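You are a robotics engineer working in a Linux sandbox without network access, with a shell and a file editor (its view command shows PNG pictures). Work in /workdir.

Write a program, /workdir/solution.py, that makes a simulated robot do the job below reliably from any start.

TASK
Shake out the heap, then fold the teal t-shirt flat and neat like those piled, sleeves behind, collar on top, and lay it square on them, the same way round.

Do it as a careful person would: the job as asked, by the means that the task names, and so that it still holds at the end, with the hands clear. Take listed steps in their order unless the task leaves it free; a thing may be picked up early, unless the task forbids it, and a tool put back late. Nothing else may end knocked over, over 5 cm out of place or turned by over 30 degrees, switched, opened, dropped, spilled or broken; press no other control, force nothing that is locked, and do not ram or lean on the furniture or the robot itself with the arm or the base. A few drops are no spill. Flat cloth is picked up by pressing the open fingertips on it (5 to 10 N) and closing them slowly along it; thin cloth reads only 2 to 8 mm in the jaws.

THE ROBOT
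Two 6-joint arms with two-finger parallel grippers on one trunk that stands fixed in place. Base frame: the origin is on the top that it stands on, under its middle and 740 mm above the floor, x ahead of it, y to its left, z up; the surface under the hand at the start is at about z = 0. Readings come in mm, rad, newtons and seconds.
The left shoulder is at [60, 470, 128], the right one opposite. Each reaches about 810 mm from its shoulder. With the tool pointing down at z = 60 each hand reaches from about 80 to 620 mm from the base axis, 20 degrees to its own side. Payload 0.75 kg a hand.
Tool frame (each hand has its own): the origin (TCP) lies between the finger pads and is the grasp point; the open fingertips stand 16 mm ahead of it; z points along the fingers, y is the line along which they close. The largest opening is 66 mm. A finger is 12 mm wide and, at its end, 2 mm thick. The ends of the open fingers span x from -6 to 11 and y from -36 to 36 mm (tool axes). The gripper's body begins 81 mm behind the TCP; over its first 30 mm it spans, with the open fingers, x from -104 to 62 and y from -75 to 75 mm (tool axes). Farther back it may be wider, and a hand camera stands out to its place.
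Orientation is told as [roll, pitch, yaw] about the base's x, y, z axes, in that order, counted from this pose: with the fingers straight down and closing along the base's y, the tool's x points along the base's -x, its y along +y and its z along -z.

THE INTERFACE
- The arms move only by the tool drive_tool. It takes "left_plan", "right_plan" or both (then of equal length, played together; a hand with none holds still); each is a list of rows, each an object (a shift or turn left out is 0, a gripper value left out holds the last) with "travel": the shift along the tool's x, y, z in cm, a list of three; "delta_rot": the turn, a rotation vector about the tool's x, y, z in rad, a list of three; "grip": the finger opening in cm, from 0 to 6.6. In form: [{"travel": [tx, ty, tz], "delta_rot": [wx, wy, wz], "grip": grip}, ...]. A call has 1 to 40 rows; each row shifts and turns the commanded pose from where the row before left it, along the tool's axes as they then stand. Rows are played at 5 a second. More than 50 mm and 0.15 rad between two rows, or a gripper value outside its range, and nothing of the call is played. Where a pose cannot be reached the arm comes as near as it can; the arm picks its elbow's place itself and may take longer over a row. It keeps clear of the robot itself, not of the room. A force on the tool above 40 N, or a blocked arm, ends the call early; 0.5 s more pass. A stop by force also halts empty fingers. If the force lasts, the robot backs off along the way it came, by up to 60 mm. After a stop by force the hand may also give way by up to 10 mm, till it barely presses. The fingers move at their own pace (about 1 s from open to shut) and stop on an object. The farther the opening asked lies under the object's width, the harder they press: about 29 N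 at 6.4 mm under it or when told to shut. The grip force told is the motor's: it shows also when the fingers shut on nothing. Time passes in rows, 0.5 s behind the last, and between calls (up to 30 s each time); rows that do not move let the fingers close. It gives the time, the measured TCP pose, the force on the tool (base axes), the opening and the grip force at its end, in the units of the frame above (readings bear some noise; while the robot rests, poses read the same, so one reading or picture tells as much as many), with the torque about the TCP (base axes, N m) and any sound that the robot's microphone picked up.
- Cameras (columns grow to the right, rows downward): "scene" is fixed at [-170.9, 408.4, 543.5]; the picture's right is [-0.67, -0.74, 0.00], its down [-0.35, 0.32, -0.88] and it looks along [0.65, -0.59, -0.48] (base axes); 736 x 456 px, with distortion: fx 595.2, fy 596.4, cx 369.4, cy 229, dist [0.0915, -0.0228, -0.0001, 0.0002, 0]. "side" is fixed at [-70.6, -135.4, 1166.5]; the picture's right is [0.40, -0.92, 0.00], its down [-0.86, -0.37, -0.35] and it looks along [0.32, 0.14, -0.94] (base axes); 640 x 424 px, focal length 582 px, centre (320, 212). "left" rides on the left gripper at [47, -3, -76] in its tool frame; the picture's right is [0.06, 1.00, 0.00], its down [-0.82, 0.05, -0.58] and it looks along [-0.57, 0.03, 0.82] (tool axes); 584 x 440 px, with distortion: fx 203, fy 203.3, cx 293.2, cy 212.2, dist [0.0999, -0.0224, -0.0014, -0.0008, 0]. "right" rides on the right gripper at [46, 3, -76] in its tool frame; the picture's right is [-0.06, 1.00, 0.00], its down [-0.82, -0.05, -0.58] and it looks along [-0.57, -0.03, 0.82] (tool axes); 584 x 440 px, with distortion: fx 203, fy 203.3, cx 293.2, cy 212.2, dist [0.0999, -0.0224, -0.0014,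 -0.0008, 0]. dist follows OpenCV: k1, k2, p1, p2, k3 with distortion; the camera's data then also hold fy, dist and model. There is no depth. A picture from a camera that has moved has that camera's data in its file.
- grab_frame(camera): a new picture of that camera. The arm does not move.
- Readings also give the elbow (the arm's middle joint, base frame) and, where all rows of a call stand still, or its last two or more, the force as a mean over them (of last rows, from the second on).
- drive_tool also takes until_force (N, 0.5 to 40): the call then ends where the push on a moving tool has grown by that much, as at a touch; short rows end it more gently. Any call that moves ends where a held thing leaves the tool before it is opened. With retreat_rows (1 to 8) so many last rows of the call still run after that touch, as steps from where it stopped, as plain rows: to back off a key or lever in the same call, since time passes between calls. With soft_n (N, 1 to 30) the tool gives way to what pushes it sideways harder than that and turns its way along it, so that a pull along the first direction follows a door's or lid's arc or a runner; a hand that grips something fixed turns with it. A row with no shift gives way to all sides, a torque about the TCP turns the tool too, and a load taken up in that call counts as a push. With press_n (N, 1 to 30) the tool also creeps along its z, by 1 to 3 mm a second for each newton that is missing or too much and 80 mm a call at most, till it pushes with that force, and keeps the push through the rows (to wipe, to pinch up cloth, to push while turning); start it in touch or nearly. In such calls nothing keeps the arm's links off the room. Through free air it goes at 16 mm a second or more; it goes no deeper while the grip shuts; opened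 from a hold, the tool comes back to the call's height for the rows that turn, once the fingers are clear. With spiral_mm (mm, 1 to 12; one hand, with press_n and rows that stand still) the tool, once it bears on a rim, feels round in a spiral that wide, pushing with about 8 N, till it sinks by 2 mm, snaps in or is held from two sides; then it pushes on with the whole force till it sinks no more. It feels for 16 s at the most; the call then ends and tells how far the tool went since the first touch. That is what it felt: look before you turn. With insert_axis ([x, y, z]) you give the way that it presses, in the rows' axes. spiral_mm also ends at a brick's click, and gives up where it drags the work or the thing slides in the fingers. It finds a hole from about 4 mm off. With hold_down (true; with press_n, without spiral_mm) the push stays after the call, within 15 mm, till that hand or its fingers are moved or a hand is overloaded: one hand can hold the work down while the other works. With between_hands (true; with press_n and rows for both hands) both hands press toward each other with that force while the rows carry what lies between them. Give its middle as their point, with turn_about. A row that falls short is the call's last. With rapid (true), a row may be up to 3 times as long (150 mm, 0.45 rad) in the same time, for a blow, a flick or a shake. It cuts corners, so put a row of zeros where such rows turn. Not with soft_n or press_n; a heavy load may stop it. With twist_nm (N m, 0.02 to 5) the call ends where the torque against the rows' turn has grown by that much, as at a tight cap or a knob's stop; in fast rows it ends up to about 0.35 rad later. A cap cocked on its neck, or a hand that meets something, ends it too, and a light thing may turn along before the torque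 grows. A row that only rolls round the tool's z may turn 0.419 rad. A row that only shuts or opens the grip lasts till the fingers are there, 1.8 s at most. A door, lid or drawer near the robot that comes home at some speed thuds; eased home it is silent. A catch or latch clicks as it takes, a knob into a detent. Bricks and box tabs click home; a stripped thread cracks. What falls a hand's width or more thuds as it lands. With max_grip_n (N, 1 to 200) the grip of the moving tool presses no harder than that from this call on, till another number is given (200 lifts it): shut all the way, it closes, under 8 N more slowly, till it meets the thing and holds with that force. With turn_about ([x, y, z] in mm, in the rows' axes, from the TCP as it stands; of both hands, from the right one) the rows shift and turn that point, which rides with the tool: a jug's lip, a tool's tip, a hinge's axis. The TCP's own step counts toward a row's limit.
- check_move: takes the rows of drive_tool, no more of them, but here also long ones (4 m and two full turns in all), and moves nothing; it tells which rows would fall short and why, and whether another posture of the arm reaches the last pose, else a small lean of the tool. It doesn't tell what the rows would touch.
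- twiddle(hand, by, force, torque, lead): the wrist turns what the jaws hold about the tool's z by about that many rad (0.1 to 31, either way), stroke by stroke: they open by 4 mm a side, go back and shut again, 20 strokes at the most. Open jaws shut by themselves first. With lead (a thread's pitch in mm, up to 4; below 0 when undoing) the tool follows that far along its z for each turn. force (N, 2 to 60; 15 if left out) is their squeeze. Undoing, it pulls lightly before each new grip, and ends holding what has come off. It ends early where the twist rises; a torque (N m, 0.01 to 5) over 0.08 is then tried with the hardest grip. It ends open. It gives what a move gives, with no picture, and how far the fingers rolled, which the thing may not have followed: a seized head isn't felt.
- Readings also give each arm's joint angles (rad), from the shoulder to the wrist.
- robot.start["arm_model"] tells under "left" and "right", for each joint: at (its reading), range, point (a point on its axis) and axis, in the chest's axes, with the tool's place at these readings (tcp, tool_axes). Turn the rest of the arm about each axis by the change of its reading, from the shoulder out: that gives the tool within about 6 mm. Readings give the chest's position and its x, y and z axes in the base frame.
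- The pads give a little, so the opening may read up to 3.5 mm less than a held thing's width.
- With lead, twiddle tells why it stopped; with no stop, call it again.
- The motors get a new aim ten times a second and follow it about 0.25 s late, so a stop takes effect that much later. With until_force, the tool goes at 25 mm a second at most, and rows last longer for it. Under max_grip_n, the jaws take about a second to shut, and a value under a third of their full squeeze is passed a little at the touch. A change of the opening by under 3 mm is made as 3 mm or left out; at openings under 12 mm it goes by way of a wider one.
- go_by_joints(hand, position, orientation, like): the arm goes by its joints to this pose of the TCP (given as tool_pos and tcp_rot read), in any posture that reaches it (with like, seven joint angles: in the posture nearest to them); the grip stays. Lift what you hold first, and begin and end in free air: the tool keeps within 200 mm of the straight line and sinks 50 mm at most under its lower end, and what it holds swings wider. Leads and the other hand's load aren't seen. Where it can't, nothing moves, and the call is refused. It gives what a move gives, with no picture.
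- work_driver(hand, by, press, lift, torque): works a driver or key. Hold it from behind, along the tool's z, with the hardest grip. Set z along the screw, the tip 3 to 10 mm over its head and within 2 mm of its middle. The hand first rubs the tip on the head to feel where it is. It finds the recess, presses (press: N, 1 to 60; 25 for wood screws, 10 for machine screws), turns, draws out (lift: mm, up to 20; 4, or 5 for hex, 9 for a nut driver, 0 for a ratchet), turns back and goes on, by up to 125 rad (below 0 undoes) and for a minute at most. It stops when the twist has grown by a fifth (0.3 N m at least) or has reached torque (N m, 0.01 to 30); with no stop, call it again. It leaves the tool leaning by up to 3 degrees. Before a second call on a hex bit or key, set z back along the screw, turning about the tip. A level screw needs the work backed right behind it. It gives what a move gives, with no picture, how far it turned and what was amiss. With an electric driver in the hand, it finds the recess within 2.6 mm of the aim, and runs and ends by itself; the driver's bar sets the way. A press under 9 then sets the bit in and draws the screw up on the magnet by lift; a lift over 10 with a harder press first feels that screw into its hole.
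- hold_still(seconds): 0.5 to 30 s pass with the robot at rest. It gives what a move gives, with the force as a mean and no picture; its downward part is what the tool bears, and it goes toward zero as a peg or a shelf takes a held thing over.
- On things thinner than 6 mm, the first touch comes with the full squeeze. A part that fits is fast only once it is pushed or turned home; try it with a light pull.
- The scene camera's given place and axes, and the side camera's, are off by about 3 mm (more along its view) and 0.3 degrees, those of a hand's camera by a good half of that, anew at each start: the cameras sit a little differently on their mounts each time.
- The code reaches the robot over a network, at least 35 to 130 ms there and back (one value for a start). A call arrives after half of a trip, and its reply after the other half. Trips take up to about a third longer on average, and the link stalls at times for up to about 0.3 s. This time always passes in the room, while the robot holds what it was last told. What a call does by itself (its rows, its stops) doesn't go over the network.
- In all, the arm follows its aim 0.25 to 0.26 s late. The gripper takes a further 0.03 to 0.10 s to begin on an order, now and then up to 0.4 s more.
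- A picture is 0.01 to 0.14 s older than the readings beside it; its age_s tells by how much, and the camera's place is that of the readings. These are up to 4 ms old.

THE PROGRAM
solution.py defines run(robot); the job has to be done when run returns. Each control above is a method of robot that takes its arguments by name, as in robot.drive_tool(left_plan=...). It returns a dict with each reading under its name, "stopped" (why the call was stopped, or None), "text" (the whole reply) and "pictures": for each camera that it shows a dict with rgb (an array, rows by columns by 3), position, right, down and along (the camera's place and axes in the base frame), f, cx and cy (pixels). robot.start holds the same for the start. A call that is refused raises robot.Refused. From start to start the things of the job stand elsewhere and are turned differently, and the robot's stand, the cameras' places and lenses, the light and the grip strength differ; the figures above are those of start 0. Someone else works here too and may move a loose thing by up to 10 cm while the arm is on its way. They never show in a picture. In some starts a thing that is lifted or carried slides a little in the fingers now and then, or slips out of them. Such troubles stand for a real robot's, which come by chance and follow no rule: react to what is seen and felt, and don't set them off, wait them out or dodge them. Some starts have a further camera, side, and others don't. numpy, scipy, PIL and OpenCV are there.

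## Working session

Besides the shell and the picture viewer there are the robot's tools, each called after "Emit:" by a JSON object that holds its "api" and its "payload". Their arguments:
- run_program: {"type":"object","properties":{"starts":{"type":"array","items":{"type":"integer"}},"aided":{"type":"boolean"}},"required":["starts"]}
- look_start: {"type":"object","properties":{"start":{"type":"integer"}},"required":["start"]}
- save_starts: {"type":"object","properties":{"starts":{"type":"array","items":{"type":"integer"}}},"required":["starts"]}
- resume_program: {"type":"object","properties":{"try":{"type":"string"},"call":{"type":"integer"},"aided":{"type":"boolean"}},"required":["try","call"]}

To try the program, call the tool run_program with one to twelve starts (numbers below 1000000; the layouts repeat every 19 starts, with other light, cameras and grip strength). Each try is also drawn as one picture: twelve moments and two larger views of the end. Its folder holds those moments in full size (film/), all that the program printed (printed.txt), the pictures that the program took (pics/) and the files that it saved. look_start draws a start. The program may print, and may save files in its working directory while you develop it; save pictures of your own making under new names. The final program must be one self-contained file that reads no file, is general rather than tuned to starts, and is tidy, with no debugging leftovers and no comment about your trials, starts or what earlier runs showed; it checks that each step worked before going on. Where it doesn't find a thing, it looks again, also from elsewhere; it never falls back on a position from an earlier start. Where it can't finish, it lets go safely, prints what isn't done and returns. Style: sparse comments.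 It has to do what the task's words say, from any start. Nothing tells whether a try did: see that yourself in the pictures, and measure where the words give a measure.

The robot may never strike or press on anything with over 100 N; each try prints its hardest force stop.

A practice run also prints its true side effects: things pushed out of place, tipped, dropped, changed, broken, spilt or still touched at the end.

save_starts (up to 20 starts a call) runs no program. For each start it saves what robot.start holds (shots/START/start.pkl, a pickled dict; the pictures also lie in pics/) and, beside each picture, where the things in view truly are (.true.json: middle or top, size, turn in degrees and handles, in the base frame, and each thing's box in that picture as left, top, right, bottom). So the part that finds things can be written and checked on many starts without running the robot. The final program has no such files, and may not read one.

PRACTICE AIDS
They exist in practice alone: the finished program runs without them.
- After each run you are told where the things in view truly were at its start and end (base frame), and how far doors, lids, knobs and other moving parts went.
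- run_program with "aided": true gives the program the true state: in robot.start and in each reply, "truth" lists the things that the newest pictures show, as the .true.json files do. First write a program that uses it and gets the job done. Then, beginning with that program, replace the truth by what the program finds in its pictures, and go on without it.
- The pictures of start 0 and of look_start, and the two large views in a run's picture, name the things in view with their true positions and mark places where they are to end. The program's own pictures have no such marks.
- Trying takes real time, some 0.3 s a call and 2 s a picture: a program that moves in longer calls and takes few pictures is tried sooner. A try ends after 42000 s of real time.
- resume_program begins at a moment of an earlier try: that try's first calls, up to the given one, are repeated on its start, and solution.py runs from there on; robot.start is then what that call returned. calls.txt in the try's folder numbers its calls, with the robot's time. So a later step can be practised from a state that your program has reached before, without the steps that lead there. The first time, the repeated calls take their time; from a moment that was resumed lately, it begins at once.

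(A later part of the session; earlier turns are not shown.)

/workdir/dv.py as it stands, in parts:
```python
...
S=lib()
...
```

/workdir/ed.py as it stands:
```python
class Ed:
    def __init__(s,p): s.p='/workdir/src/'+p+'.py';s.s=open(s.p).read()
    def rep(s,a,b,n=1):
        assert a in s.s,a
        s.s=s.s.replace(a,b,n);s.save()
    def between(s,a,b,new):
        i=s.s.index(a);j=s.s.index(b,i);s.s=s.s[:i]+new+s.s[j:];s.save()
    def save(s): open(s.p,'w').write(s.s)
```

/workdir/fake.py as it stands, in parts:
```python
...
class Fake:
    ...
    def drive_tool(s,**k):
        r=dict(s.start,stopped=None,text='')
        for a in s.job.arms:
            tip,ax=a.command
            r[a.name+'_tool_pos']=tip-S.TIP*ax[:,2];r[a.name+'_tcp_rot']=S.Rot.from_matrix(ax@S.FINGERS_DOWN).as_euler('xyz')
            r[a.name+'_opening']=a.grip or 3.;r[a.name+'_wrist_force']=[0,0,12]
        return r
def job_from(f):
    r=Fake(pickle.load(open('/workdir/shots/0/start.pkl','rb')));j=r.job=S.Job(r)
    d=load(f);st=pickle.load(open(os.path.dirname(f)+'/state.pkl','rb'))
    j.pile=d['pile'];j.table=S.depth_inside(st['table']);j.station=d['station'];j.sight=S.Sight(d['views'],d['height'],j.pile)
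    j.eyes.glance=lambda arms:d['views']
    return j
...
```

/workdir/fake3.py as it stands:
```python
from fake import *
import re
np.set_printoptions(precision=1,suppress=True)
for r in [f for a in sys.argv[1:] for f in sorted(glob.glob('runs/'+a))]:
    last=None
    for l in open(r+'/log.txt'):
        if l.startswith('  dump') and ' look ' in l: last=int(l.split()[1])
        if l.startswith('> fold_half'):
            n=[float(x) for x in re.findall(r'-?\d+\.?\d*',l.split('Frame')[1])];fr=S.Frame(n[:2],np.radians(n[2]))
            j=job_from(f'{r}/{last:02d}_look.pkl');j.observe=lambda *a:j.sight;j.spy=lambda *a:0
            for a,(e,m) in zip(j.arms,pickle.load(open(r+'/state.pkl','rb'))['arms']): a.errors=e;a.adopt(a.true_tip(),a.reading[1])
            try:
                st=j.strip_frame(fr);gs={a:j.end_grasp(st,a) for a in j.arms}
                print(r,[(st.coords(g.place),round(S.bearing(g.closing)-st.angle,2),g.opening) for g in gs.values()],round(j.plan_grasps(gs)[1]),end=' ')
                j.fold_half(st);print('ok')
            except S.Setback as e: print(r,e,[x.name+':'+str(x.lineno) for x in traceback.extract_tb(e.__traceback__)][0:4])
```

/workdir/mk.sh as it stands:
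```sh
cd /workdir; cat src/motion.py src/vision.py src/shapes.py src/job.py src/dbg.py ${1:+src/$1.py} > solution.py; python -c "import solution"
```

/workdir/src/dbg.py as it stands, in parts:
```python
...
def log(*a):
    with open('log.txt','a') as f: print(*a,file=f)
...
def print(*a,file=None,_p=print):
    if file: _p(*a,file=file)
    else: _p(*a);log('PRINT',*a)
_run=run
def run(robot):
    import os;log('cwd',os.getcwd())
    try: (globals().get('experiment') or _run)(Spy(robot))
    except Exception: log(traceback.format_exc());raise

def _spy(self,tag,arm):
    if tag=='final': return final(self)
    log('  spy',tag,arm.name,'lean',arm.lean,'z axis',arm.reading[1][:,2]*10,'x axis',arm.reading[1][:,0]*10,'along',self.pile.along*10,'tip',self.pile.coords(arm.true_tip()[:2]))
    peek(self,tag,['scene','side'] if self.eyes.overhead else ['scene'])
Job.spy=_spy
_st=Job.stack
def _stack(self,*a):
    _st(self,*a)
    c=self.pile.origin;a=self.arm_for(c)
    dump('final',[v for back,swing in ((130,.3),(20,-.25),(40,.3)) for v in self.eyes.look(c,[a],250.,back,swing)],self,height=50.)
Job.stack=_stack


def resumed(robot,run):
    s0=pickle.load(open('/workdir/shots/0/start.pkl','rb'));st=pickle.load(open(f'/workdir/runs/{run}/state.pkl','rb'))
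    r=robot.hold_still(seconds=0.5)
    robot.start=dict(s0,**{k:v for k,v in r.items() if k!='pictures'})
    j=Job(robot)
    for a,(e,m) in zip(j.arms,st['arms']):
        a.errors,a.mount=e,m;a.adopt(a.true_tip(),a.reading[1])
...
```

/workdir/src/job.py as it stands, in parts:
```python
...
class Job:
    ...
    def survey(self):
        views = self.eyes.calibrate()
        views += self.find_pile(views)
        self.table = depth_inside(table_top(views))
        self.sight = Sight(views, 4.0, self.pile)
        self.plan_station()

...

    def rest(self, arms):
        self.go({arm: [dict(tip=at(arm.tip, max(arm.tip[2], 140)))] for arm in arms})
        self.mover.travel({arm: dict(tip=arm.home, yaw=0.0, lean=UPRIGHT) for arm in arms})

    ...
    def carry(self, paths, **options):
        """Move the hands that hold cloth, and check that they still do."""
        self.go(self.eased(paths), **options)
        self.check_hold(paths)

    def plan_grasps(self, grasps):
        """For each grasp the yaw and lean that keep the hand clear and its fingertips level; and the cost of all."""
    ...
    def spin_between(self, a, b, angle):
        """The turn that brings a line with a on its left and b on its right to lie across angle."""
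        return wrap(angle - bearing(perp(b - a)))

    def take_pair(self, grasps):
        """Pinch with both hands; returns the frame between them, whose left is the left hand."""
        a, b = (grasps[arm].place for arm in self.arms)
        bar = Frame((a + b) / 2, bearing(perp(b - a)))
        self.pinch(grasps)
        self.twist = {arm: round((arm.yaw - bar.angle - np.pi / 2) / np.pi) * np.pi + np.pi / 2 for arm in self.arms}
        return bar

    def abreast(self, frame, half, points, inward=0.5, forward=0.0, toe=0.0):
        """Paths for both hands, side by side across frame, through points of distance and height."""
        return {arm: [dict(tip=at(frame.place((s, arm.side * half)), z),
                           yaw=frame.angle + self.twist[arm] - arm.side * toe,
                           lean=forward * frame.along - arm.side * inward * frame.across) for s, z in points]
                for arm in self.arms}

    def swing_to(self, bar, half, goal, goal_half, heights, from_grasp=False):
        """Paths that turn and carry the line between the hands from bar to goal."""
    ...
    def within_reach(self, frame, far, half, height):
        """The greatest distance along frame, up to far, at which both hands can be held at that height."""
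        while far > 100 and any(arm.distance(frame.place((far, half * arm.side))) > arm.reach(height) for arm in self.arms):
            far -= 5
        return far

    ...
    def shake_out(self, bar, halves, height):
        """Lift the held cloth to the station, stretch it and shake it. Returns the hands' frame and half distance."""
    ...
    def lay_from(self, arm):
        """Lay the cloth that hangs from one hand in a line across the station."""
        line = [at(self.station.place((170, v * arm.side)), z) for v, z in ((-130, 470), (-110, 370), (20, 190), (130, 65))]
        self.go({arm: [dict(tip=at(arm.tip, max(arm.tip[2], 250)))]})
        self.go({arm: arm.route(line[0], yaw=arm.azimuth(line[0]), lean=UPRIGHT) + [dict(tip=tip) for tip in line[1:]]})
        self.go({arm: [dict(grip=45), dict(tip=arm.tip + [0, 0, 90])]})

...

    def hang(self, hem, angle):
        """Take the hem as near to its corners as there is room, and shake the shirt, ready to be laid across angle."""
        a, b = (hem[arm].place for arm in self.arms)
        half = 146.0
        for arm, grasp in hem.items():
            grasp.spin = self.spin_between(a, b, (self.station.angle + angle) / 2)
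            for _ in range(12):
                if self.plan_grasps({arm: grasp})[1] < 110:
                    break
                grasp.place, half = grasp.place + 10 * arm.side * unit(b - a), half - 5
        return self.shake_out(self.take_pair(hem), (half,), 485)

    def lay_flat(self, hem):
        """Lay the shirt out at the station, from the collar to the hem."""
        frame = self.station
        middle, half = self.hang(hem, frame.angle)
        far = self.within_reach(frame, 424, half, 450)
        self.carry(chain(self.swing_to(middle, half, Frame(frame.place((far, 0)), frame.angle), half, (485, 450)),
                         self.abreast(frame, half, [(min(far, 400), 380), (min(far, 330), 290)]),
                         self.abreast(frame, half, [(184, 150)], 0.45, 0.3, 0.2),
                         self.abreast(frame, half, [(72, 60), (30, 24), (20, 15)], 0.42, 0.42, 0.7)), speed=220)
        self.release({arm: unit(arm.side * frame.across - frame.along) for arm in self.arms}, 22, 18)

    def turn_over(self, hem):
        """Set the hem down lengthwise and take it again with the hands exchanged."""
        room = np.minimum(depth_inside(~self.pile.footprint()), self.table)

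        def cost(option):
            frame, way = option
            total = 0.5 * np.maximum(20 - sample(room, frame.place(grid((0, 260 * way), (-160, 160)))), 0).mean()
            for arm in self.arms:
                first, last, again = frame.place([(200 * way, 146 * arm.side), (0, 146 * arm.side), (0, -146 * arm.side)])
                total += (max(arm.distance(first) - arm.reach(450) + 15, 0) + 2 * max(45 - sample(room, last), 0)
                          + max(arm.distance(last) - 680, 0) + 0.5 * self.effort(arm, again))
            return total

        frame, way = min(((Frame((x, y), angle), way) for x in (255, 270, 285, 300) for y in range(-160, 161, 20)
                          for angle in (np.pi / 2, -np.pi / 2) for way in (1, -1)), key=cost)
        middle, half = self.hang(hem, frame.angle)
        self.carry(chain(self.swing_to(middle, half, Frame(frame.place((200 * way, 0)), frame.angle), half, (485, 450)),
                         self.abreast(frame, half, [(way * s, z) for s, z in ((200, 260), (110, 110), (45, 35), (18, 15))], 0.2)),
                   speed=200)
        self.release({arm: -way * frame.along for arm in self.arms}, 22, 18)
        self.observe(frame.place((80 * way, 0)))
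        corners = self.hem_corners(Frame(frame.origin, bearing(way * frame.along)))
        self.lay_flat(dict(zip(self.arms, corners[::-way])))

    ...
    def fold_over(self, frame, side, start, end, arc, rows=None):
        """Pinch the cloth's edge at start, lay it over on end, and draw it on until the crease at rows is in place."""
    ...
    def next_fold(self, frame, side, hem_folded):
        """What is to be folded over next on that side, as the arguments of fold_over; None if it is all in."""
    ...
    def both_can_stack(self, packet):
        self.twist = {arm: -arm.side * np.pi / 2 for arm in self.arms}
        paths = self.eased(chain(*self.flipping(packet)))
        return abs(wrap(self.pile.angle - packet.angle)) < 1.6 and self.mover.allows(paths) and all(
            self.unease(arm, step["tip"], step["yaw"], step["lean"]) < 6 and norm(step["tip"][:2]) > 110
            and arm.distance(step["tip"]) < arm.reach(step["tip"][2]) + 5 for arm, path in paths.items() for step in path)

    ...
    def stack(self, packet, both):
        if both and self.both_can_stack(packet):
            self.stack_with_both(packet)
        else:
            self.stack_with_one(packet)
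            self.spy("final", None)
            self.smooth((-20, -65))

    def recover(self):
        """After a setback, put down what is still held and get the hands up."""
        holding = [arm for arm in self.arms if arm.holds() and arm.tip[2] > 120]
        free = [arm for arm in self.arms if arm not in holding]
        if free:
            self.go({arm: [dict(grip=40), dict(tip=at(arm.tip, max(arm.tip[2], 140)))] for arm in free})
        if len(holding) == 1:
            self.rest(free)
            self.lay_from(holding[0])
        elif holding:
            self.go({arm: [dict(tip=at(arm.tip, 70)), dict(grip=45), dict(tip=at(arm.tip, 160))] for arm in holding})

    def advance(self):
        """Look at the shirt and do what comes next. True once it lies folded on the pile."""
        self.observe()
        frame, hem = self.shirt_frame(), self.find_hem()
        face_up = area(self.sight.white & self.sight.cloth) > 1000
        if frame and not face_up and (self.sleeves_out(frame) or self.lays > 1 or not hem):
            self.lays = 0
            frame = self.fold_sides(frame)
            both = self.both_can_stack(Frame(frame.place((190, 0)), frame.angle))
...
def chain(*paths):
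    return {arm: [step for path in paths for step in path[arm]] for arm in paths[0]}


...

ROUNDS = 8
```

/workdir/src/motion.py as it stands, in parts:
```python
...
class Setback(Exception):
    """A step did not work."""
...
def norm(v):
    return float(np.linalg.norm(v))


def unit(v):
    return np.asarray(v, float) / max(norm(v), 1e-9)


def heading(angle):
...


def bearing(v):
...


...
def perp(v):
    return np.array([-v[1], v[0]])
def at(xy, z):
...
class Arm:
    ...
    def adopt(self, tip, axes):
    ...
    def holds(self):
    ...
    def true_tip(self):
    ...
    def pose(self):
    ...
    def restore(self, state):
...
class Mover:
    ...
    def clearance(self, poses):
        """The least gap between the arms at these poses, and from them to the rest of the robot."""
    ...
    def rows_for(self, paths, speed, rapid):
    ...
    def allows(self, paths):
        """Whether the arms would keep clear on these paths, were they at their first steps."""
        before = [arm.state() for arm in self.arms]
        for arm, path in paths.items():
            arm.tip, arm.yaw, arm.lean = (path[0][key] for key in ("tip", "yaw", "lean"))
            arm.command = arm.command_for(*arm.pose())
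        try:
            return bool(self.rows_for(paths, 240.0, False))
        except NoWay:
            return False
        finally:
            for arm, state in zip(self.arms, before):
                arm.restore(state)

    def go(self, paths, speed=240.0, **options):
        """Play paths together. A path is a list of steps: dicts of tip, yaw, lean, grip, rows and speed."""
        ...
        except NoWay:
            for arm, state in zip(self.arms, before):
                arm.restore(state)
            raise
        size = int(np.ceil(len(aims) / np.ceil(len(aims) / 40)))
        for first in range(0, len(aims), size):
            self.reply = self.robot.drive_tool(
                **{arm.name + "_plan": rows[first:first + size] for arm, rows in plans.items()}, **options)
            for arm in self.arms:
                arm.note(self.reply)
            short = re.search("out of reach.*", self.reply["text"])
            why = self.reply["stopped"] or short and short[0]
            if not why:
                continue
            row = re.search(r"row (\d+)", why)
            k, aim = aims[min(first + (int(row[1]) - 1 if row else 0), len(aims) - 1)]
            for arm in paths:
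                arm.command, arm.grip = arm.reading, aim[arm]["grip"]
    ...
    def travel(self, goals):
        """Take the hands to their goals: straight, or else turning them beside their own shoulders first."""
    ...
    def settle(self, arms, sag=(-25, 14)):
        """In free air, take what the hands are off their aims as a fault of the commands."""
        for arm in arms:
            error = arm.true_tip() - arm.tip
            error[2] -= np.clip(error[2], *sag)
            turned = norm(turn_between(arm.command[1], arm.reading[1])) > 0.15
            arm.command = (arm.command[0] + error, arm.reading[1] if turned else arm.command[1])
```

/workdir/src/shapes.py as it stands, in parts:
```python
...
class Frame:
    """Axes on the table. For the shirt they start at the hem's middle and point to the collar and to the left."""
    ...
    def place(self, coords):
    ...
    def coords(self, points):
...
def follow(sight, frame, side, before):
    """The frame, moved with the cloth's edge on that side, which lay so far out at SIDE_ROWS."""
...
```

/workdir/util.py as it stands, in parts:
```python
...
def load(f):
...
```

View /workdir/v/a.png

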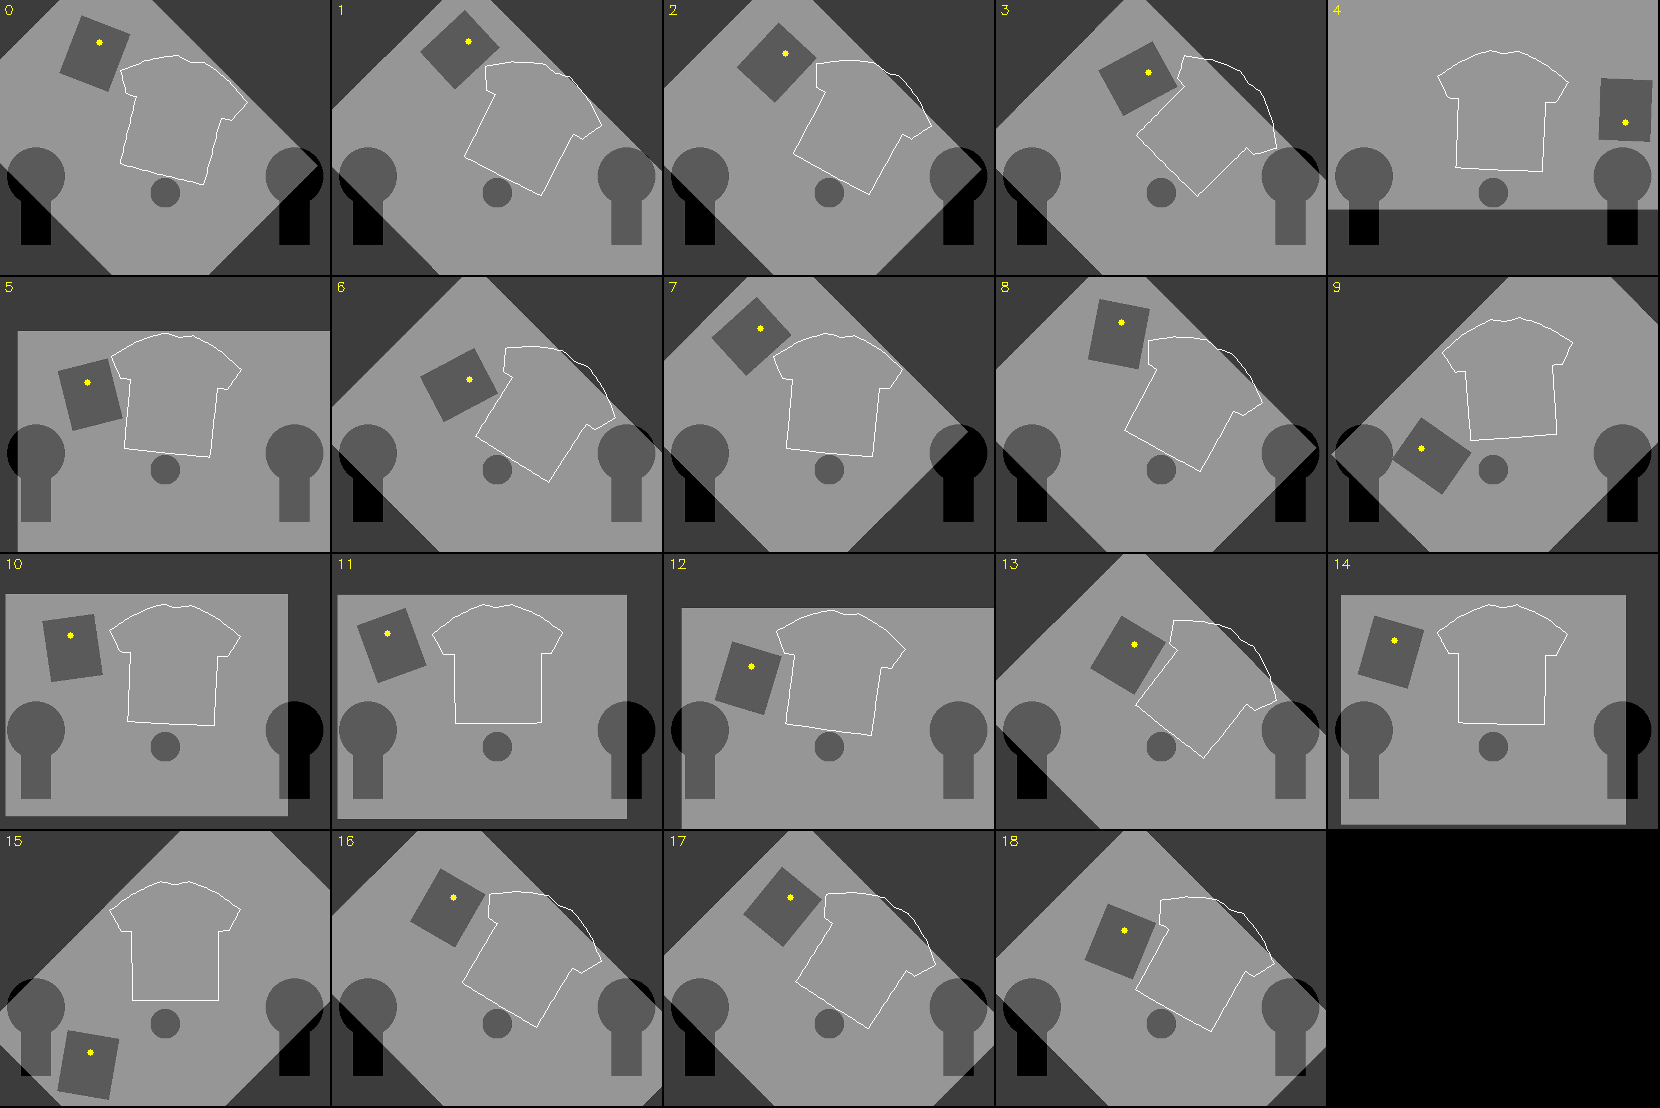

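```bash
cd /workdir && cat > p3.py <<'E'
from ed import Ed
m=Ed('motion')
m.between("        before = [arm.state() for arm in self.arms]\n        try:\n            plans, aims","            for arm in self.arms:\n                arm.note",'''        before = [arm.state() for arm in self.arms]
        try:
            plans, aims = self.rows_for(paths, speed, options.get("rapid"))
        except NoWay:
            for arm, state in zip(self.arms, before):
                arm.restore(state)
            raise
        size = int(np.ceil(len(aims) / np.ceil(len(aims) / 40)))
        for first in range(0, len(aims), size):
            self.reply = self.robot.drive_tool(
                **{arm.name + "_plan": rows[first:first + size] for arm, rows in plans.items()}, **options)
''')
j=Ed('job')
j.between("    def hang(self","        far = self.within_reach(frame, 424",'''    def hang(self, hem, frame):
        """Take the hem as near to its corners as there is room, and shake the shirt, ready to be laid along frame.

        Returns the hands' frame, their half distance, and the frame that they have to follow.
        """
        a, b = (hem[arm].place for arm in self.arms)
        half, offset = 146.0, 0.0
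        for arm, grasp in hem.items():
            grasp.spin = self.spin_between(a, b, (self.station.angle + frame.angle) / 2)
            for _ in range(12):
                if self.plan_grasps({arm: grasp})[1] < 110:
                    break
                grasp.place, half, offset = grasp.place + 10 * arm.side * unit(b - a), half - 5, offset - 5 * arm.side
        return *self.shake_out(self.take_pair(hem), (half,), 485), Frame(frame.place((0, offset)), frame.angle)

    def lay_flat(self, hem):
        """Lay the shirt out at the station, from the collar to the hem."""
        middle, half, frame = self.hang(hem, self.station)
''')
j.rep("middle, half = self.hang(hem, frame.angle)","middle, half, track = self.hang(hem, frame)")
j.rep("Frame(frame.place((200 * way, 0)), frame.angle), half, (485, 450)),\n                         self.abreast(frame, half,","Frame(track.place((200 * way, 0)), frame.angle), half, (485, 450)),\n                         self.abreast(track, half,")
j.rep('''        self.go({arm: [dict(tip=at(arm.tip, max(arm.tip[2], 140)))] for arm in arms})
        self.mover.travel(''','''        for arm in arms:
            self.raise_hand(arm)
        self.mover.travel(''')
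j.rep("    def rest(self, arms):",'''    def raise_hand(self, arm):
        """Take a hand up from the table: straight, or else by the way that leaves it the most room."""
        if arm.tip[2] > 135:
            return
        ways = sorted((at(heading(angle), 0.2) for angle in np.arange(8) * np.pi / 4),
                      key=lambda way: -self.mover.clearance({arm: (arm.tip + 50 * way, arm.pose()[1])}))
        for shift in [np.zeros(3)] + [70 * way for way in ways[:3]]:
            try:
                return self.go({arm: [dict(tip=arm.tip + shift), dict(tip=at(arm.tip + shift, 140))]})
            except Setback:
                continue
        raise Setback("a hand cannot be raised")

    def rest(self, arms):''')
j.between("    def recover(self)","    def advance",'''    # The whole job

    def recover(self):
        """After a setback, put down what is still held and get the hands up."""
        holding = [arm for arm in self.arms if arm.holds() and arm.tip[2] > 120]
        try:
            if len(holding) == 1:
                self.let_go([arm for arm in self.arms if arm not in holding])
                self.rest([arm for arm in self.arms if arm not in holding])
                self.lay_from(holding[0])
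            elif holding:
                bar = Frame((self.left.tip + self.right.tip)[:2] / 2, bearing(perp(self.right.tip - self.left.tip)))
                half, height = norm(self.left.tip - self.right.tip) / 2, self.left.tip[2]
                goal = Frame(self.station.place((180, 0)), self.station.angle)
                self.carry(chain(self.swing_to(bar, half, goal, half, (height, height)), self.abreast(goal, half, [(-80, 80)])))
        except Setback as setback:
            print(setback)
        self.let_go(self.arms)

    def let_go(self, arms):
        self.go({arm: [dict(grip=max(arm.grip, 40), rows=3)] for arm in arms})
        for arm in arms:
            self.raise_hand(arm)

''')
j.between("def run(robot)","ROUNDS = 8",'''def run(robot):
    job = Job(robot)
    for _ in range(ROUNDS):
        try:
            if job.station is None:
                job.survey()
            if job.advance():
                break
        except Setback as setback:
            print(setback)
            attempt(job.recover)
    else:
        print("Not done: the shirt does not lie neatly folded on the pile.")
    attempt(lambda: job.rest(job.arms))


def attempt(step):
    try:
        step()
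    except Setback as setback:
        print(setback)


''')
j.rep("ROUNDS = 8","ROUNDS = 9")
E
python p3.py && ./mk.sh && python fake.py 024_start41/0[23] 024_start44/0[2-6] 024_start42/0[2-5] 024_start51/0[2-4] && python fake3.py '024_start*' 2>&1 | tail -12
```

```text
start41/02_survey spread ok [6, 6]
start41/03_look spread ok [6, 6]
start44/02_survey spread ok [4, 4]
start44/03_look spread ok [13, 13]
start44/04_look spread ok [10, 10]
start44/05_look spread ok [10, 10]
start44/06_look spread ok [8, 8]
start42/02_survey spread ok [7, 7]
start42/03_look spread ok [7, 7]
start42/04_look hem ok [1, 0, 1]
start42/05_look hem ok [5, 6, 11]
start51/02_survey spread ok [12, 12]
start51/03_look spread ok [12, 12]
start51/04_look hem ok [77, 4, 81]
runs/024_start38 [(array([ 1.2, 61.8]), 0.0, 45), (array([  1.3, -73. ]), 0.0, 45)] 49 Traceback (most recent call last):
  File "/workdir/fake3.py", line 15, in <module>
    j.fold_half(st);print('ok')
    ~~~~~~~~~~~^^^^
TypeError: Job.fold_half() missing 1 required positional argument: 'length'
```

```bash
cd /workdir && sed -i 's/j.fold_half(st)/j.fold_half(st,210)/' fake3.py && cat > fake4.py <<'E'
from fake import *
import re
np.set_printoptions(precision=1,suppress=True)
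for r in [f for a in sys.argv[1:] for f in sorted(glob.glob('runs/'+a))]:
    last=None
    for l in open(r+'/log.txt'):
        if l.startswith('  dump') and ' look ' in l: last=int(l.split()[1])
        if l.startswith(('< fold_half','> fold_sides')):
            n=[float(x) for x in re.findall(r'-?\d+\.?\d*',l.split('Frame')[1])];p=S.Frame(n[:2],np.radians(n[2]))
            j=job_from(f'{r}/{last:02d}_look.pkl');j.observe=lambda *a:j.sight;j.spy=lambda *a:0
            for a,(e,m) in zip(j.arms,pickle.load(open(r+'/state.pkl','rb'))['arms']): a.errors=e;a.adopt(a.true_tip(),a.reading[1])
            try:
                if l[0]=='<': b=j.both_can_stack(p);j.stack(p,b);print(r,'stack ok',b)
                else:
                    for side in(1,-1):
                        f=j.next_fold(p,side,False);j.fold_over(p,side,*f)
                    g=S.follow(j.sight,p,1,158.);print(r,'sides ok',p.coords(g.origin),round(g.angle-p.angle,3))
            except S.Setback as e: print(r,e,[x.name+':'+str(x.lineno) for x in traceback.extract_tb(e.__traceback__)][0:4])
E
python fake3.py '024_start*' 2>&1 | tail -12; python fake4.py '024_start*'
```

```text
runs/024_start38 [(array([ 1.2, 61.8]), 0.0, 45), (array([  1.3, -73. ]), 0.0, 45)] 49 ok
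runs/024_start39 [(array([10. , 73.9]), 0.0, 45), (array([ -1.5, -85.1]), 0.55, 40)] 27 ok
runs/024_start42 [(array([16.3, 76. ]), -1.2, 36), (array([  2.1, -66.6]), 0.0, 45)] 27 ok
runs/024_start43 [(array([ 2.1, 58.1]), -0.55, 40), (array([  6.3, -61.1]), 0.0, 45)] 41 ok
runs/024_start45 [(array([ 2. , 68.5]), -0.55, 40), (array([  3.8, -64.6]), 0.3, 40)] 90 ok
runs/024_start47 [(array([-3., 61.]), 0.0, 45), (array([  4.6, -64.4]), 0.0, 45)] 2 ok
runs/024_start48 [(array([ 4.1, 71.3]), 0.0, 45), (array([  2.4, -82.8]), 0.0, 45)] 1 ok
runs/024_start51 [(array([ 4.3, 59.3]), 0.0, 45), (array([  5.4, -64.6]), 0.0, 45)] 20 ok
runs/024_start53 [(array([ 3. , 55.6]), -0.0, 45), (array([  2.3, -59.6]), -0.0, 45)] 19 ok
runs/024_start38 sides ok [-0.   4.7] -0.005
runs/024_start38 stack ok False
runs/024_start39 sides ok [ -0.  -14.1] 0.112
runs/024_start39 stack ok True
runs/024_start42 sides ok [-0.  -1.4] 0.024
runs/024_start42 stack ok False
runs/024_start43 sides ok [-0.  -0.9] 0.013
runs/024_start43 stack ok True
runs/024_start45 sides ok [-0.  -3.1] 0.012
runs/024_start45 stack ok False
runs/024_start47 sides ok [-0.  -8.4] 0.128
runs/024_start47 stack ok False
runs/024_start48 sides ok [-0.  -7.1] 0.099
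runs/024_start48 stack ok False
runs/024_start51 sides ok [ 0. -9.] 0.104
runs/024_start51 stack ok True
runs/024_start53 sides ok [ -0.  -11.1] 0.116
runs/024_start53 stack ok False
runs/024_start55 sides ok [-0.   2.5] -0.023
```

```bash
cd /workdir && ./mk.sh
```

```text
(no output)
```

Emit:
{"api": "run_program", "payload": {"starts": [57,58,59,60,61,62,63,67,69,70,72,75]}}

```text
start 57: the program ran to its end; ended at 405 s after 266 calls; force stops 0; side effects: none; picture: runs/035_start57/film.png
truly, at the start (base frame, mm): teal t-shirt middle [247.0, 31.0, 32.0], its own corners (two of the hem, then the upper outer ends) [[301.0, -27.0, 1.0], [249.0, 23.0, 1.0], [292.0, 132.0, 1.0], [223.0, -60.0, 1.0]], the middle of its top edge [212.0, 110.0, 5.0], 21% lying open; folded teal t-shirt middle [506.0, 256.0, 31.0], turned 69.0 degrees; folded teal t-shirt middle [508.0, 253.0, 10.0], turned 67.0 degrees
truly, at the end (base frame, mm): teal t-shirt middle [277.0, -54.0, 4.0], its own corners (two of the hem, then the upper outer ends) [[23.0, -135.0, 11.0], [98.0, 153.0, 4.0], [411.0, 88.0, 1.0], [375.0, -224.0, 14.0]], the middle of its top edge [469.0, -109.0, 2.0], 91% lying open; folded teal t-shirt middle [506.0, 256.0, 31.0], turned 69.0 degrees; folded teal t-shirt middle [508.0, 253.0, 10.0], turned 67.0 degrees
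stopped in row 13 (left hand): the held thing left the tool
stopped in row 4 (left hand): the held thing left the tool
Not done: the shirt does not lie neatly folded on the pile.

start 58: the program ran to its end; ended at 271 s after 202 calls; force stops 0; side effects: none; picture: runs/035_start58/film.png
truly, at the start (base frame, mm): teal t-shirt middle [254.0, -69.0, 32.0], its own corners (two of the hem, then the upper outer ends) [[315.0, -119.0, 1.0], [256.0, -76.0, 1.0], [284.0, 37.0, 1.0], [242.0, -163.0, 1.0]], the middle of its top edge [207.0, 4.0, 5.0], 20% lying open; folded teal t-shirt middle [520.0, 136.0, 31.0], turned 43.0 degrees; folded teal t-shirt middle [521.0, 134.0, 10.0], turned 41.0 degrees
truly, at the end (base frame, mm): teal t-shirt middle [538.0, 129.0, 54.0], its own corners (two of the hem, then the upper outer ends) [[419.0, 146.0, 43.0], [561.0, 235.0, 48.0], [533.0, 136.0, 57.0], [557.0, 179.0, 57.0]], the middle of its top edge [467.0, 233.0, 43.0], 31% lying open; folded teal t-shirt middle [520.0, 136.0, 31.0], turned 43.0 degrees

start 59: the program ran to its end; ended at 272 s after 183 calls; force stops 0; side effects: none; picture: runs/035_start59/film.png
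truly, at the start (base frame, mm): teal t-shirt middle [236.0, -39.0, 32.0], its own corners (two of the hem, then the upper outer ends) [[309.0, -70.0, 1.0], [241.0, -46.0, 1.0], [236.0, 71.0, 1.0], [251.0, -133.0, 1.0]], the middle of its top edge [171.0, 18.0, 5.0], 21% lying open; folded teal t-shirt middle [473.0, 191.0, 31.0], turned 47.0 degrees; folded teal t-shirt middle [471.0, 187.0, 10.0], turned 45.0 degrees
truly, at the end (base frame, mm): teal t-shirt middle [474.0, 189.0, 56.0], its own corners (two of the hem, then the upper outer ends) [[367.0, 216.0, 44.0], [451.0, 274.0, 53.0], [432.0, 156.0, 66.0], [485.0, 255.0, 63.0]], the middle of its top edge [416.0, 297.0, 42.0], 28% lying open; folded teal t-shirt middle [473.0, 191.0, 31.0], turned 47.0 degrees; folded teal t-shirt middle [471.0, 187.0, 10.0], turned 45.0 degrees

start 60: the program ran to its end; ended at 475 s after 347 calls; force stops 0; side effects: none; picture: runs/035_start60/film.png
truly, at the start (base frame, mm): teal t-shirt middle [241.0, -95.0, 32.0], its own corners (two of the hem, then the upper outer ends) [[298.0, -150.0, 1.0], [243.0, -103.0, 1.0], [279.0, 8.0, 1.0], [222.0, -188.0, 1.0]], the middle of its top edge [200.0, -19.0, 5.0], 21% lying open; folded teal t-shirt middle [422.0, 89.0, 31.0], turned 20.0 degrees; folded teal t-shirt middle [417.0, 82.0, 10.0], turned 18.0 degrees
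truly, at the end (base frame, mm): teal t-shirt middle [425.0, 90.0, 54.0], its own corners (two of the hem, then the upper outer ends) [[321.0, 112.0, 66.0], [476.0, 178.0, 52.0], [442.0, 149.0, 52.0], [378.0, 139.0, 61.0]], the middle of its top edge [383.0, 206.0, 38.0], 34% lying open; folded teal t-shirt middle [422.0, 89.0, 31.0], turned 20.0 degrees
a hand has no cloth
a hand has no cloth

start 61: the program ran to its end; ended at 384 s after 250 calls; force stops 0; side effects: none; picture: runs/035_start61/film.png
truly, at the start (base frame, mm): teal t-shirt middle [249.0, -155.0, 32.0], its own corners (two of the hem, then the upper outer ends) [[174.0, -127.0, 1.0], [244.0, -149.0, 1.0], [254.0, -265.0, 1.0], [229.0, -62.0, 1.0]], the middle of its top edge [316.0, -209.0, 5.0], 20% lying open; folded teal t-shirt middle [301.0, -481.0, 31.0], turned -92.0 degrees; folded teal t-shirt middle [300.0, -481.0, 10.0], turned -95.0 degrees
truly, at the end (base frame, mm): teal t-shirt middle [287.0, -482.0, 56.0], its own corners (two of the hem, then the upper outer ends) [[347.0, -445.0, 47.0], [376.0, -533.0, 47.0], [325.0, -531.0, 52.0], [289.0, -467.0, 47.0]], the middle of its top edge [397.0, -478.0, 43.0], 27% lying open; folded teal t-shirt middle [301.0, -481.0, 31.0], turned -92.0 degrees; folded teal t-shirt middle [300.0, -481.0, 10.0], turned -95.0 degrees

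start 62: the program ran to its end; ended at 270 s after 217 calls; force stops 0; side effects: none; picture: runs/035_start62/film.png
truly, at the start (base frame, mm): teal t-shirt middle [288.0, -16.0, 32.0], its own corners (two of the hem, then the upper outer ends) [[359.0, 21.0, 1.0], [296.0, -16.0, 1.0], [203.0, 54.0, 1.0], [369.0, -64.0, 1.0]], the middle of its top edge [202.0, -29.0, 5.0], 21% lying open; folded teal t-shirt middle [273.0, 273.0, 31.0], turned 104.0 degrees; folded teal t-shirt middle [274.0, 264.0, 10.0], turned 102.0 degrees
truly, at the end (base frame, mm): teal t-shirt middle [271.0, 275.0, 56.0], its own corners (two of the hem, then the upper outer ends) [[216.0, 170.0, 46.0], [153.0, 328.0, 45.0], [257.0, 249.0, 58.0], [234.0, 288.0, 55.0]], the middle of its top edge [155.0, 249.0, 41.0], 28% lying open; folded teal t-shirt middle [273.0, 273.0, 31.0], turned 104.0 degrees; folded teal t-shirt middle [274.0, 264.0, 10.0], turned 102.0 degrees

start 63: the program ran to its end; ended at 469 s after 321 calls; force stops 0; side effects: daisy tee is still touched; picture: runs/035_start63/film.png
truly, at the start (base frame, mm): teal t-shirt middle [168.0, -85.0, 32.0], its own corners (two of the hem, then the upper outer ends) [[228.0, -137.0, 1.0], [171.0, -93.0, 1.0], [201.0, 20.0, 1.0], [154.0, -179.0, 1.0]], the middle of its top edge [124.0, -11.0, 5.0], 21% lying open; folded teal t-shirt middle [308.0, 139.0, 31.0], turned 28.0 degrees; folded teal t-shirt middle [306.0, 134.0, 10.0], turned 25.0 degrees
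truly, at the end (base frame, mm): teal t-shirt middle [215.0, -170.0, 4.0], its own corners (two of the hem, then the upper outer ends) [[-58.0, -159.0, 4.0], [122.0, 92.0, 10.0], [399.0, -45.0, 1.0], [184.0, -425.0, 7.0]], the middle of its top edge [377.0, -283.0, -9.0], 97% lying open; folded teal t-shirt middle [308.0, 139.0, 31.0], turned 28.0 degrees; folded teal t-shirt middle [306.0, 135.0, 10.0], turned 25.0 degrees
no room for a hand
no room for a hand
no room for a hand
Not done: the shirt does not lie neatly folded on the pile.

start 67: the program ran to its end; ended at 452 s after 367 calls; force stops 0; side effects: none; picture: runs/035_start67/film.png
truly, at the start (base frame, mm): teal t-shirt middle [248.0, 14.0, 32.0], its own corners (two of the hem, then the upper outer ends) [[325.0, -2.0, 1.0], [253.0, 8.0, 1.0], [225.0, 122.0, 1.0], [282.0, -74.0, 1.0]], the middle of its top edge [172.0, 57.0, 5.0], 20% lying open; folded teal t-shirt middle [359.0, 337.0, 31.0], turned 98.0 degrees; folded teal t-shirt middle [359.0, 329.0, 10.0], turned 95.0 degrees
truly, at the end (base frame, mm): teal t-shirt middle [303.0, -214.0, 20.0], its own corners (two of the hem, then the upper outer ends) [[398.0, -191.0, 3.0], [372.0, -184.0, 2.0], [326.0, -292.0, 9.0], [278.0, -273.0, 8.0]], the middle of its top edge [143.0, -238.0, 24.0], 33% lying open; folded teal t-shirt middle [359.0, 337.0, 31.0], turned 98.0 degrees; folded teal t-shirt middle [359.0, 329.0, 10.0], turned 95.0 degrees
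a hand has no cloth
out of reach, approached as far as the arm can: row 1 (row 1: the arm can't take that pose from this posture
Not done: the shirt does not lie neatly folded on the pile.

start 69: the program ran to its end; ended at 279 s after 216 calls; force stops 0; side effects: none; picture: runs/035_start69/film.png
truly, at the start (base frame, mm): teal t-shirt middle [279.0, -36.0, 32.0], its own corners (two of the hem, then the upper outer ends) [[350.0, 0.0, 1.0], [287.0, -36.0, 1.0], [194.0, 35.0, 1.0], [360.0, -84.0, 1.0]], the middle of its top edge [193.0, -49.0, 5.0], 21% lying open; folded teal t-shirt middle [249.0, 295.0, 31.0], turned 73.0 degrees; folded teal t-shirt middle [251.0, 291.0, 10.0], turned 70.0 degrees
truly, at the end (base frame, mm): teal t-shirt middle [244.0, 293.0, 56.0], its own corners (two of the hem, then the upper outer ends) [[169.0, 294.0, 63.0], [177.0, 376.0, 44.0], [239.0, 306.0, 49.0], [201.0, 292.0, 57.0]], the middle of its top edge [136.0, 328.0, 37.0], 28% lying open; folded teal t-shirt middle [249.0, 295.0, 31.0], turned 73.0 degrees; folded teal t-shirt middle [251.0, 291.0, 10.0], turned 70.0 degrees

start 70: the program ran to its end; ended at 273 s after 196 calls; force stops 0; side effects: none; picture: runs/035_start70/film.png
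truly, at the start (base frame, mm): teal t-shirt middle [150.0, -70.0, 32.0], its own corners (two of the hem, then the upper outer ends) [[215.0, -116.0, 1.0], [153.0, -78.0, 1.0], [173.0, 37.0, 1.0], [145.0, -165.0, 1.0]], the middle of its top edge [99.0, -1.0, 5.0], 20% lying open; folded teal t-shirt middle [333.0, 121.0, 31.0], turned 59.0 degrees; folded teal t-shirt middle [328.0, 114.0, 10.0], turned 56.0 degrees
truly, at the end (base frame, mm): teal t-shirt middle [332.0, 115.0, 57.0], its own corners (two of the hem, then the upper outer ends) [[249.0, 99.0, 44.0], [305.0, 224.0, 44.0], [319.0, 98.0, 71.0], [279.0, 114.0, 49.0]], the middle of its top edge [231.0, 193.0, 36.0], 29% lying open; folded teal t-shirt middle [333.0, 121.0, 31.0], turned 59.0 degrees; folded teal t-shirt middle [328.0, 114.0, 10.0], turned 56.0 degrees

start 72: the program ran to its end; ended at 387 s after 254 calls; force stops 0; side effects: none; picture: runs/035_start72/film.png
truly, at the start (base frame, mm): teal t-shirt middle [223.0, 113.0, 32.0], its own corners (two of the hem, then the upper outer ends) [[263.0, 182.0, 1.0], [230.0, 117.0, 1.0], [114.0, 126.0, 1.0], [318.0, 117.0, 1.0]], the middle of its top edge [158.0, 56.0, 5.0], 21% lying open
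truly, at the end (base frame, mm): teal t-shirt middle [-122.0, 275.0, 57.0], its own corners (two of the hem, then the upper outer ends) [[-104.0, 195.0, 45.0], [-182.0, 232.0, 48.0], [-135.0, 257.0, 64.0], [-96.0, 217.0, 60.0]], the middle of its top edge [-172.0, 169.0, 43.0], 27% lying open

start 75: the program ran to its end; ended at 266 s after 206 calls; force stops 0; side effects: none; picture: runs/035_start75/film.png
truly, at the start (base frame, mm): teal t-shirt middle [208.0, -134.0, 32.0], its own corners (two of the hem, then the upper outer ends) [[243.0, -205.0, 1.0], [207.0, -142.0, 1.0], [279.0, -50.0, 1.0], [159.0, -214.0, 1.0]], the middle of its top edge [196.0, -48.0, 5.0], 20% lying open; folded teal t-shirt middle [299.0, 149.0, 31.0], turned 68.0 degrees
truly, at the end (base frame, mm): teal t-shirt middle [293.0, 139.0, 58.0], its own corners (two of the hem, then the upper outer ends) [[221.0, 89.0, 47.0], [255.0, 213.0, 43.0], [233.0, 153.0, 58.0], [271.0, 164.0, 61.0]], the middle of its top edge [182.0, 190.0, 32.0], 29% lying open; folded teal t-shirt middle [299.0, 149.0, 31.0], turned 68.0 degrees; folded teal t-shirt middle [300.0, 145.0, 10.0], turned 66.0 degrees
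```

```bash
cd /workdir && COLS=2 python pv.py 0.9 '035_start*'
```

```text
(no output)
```

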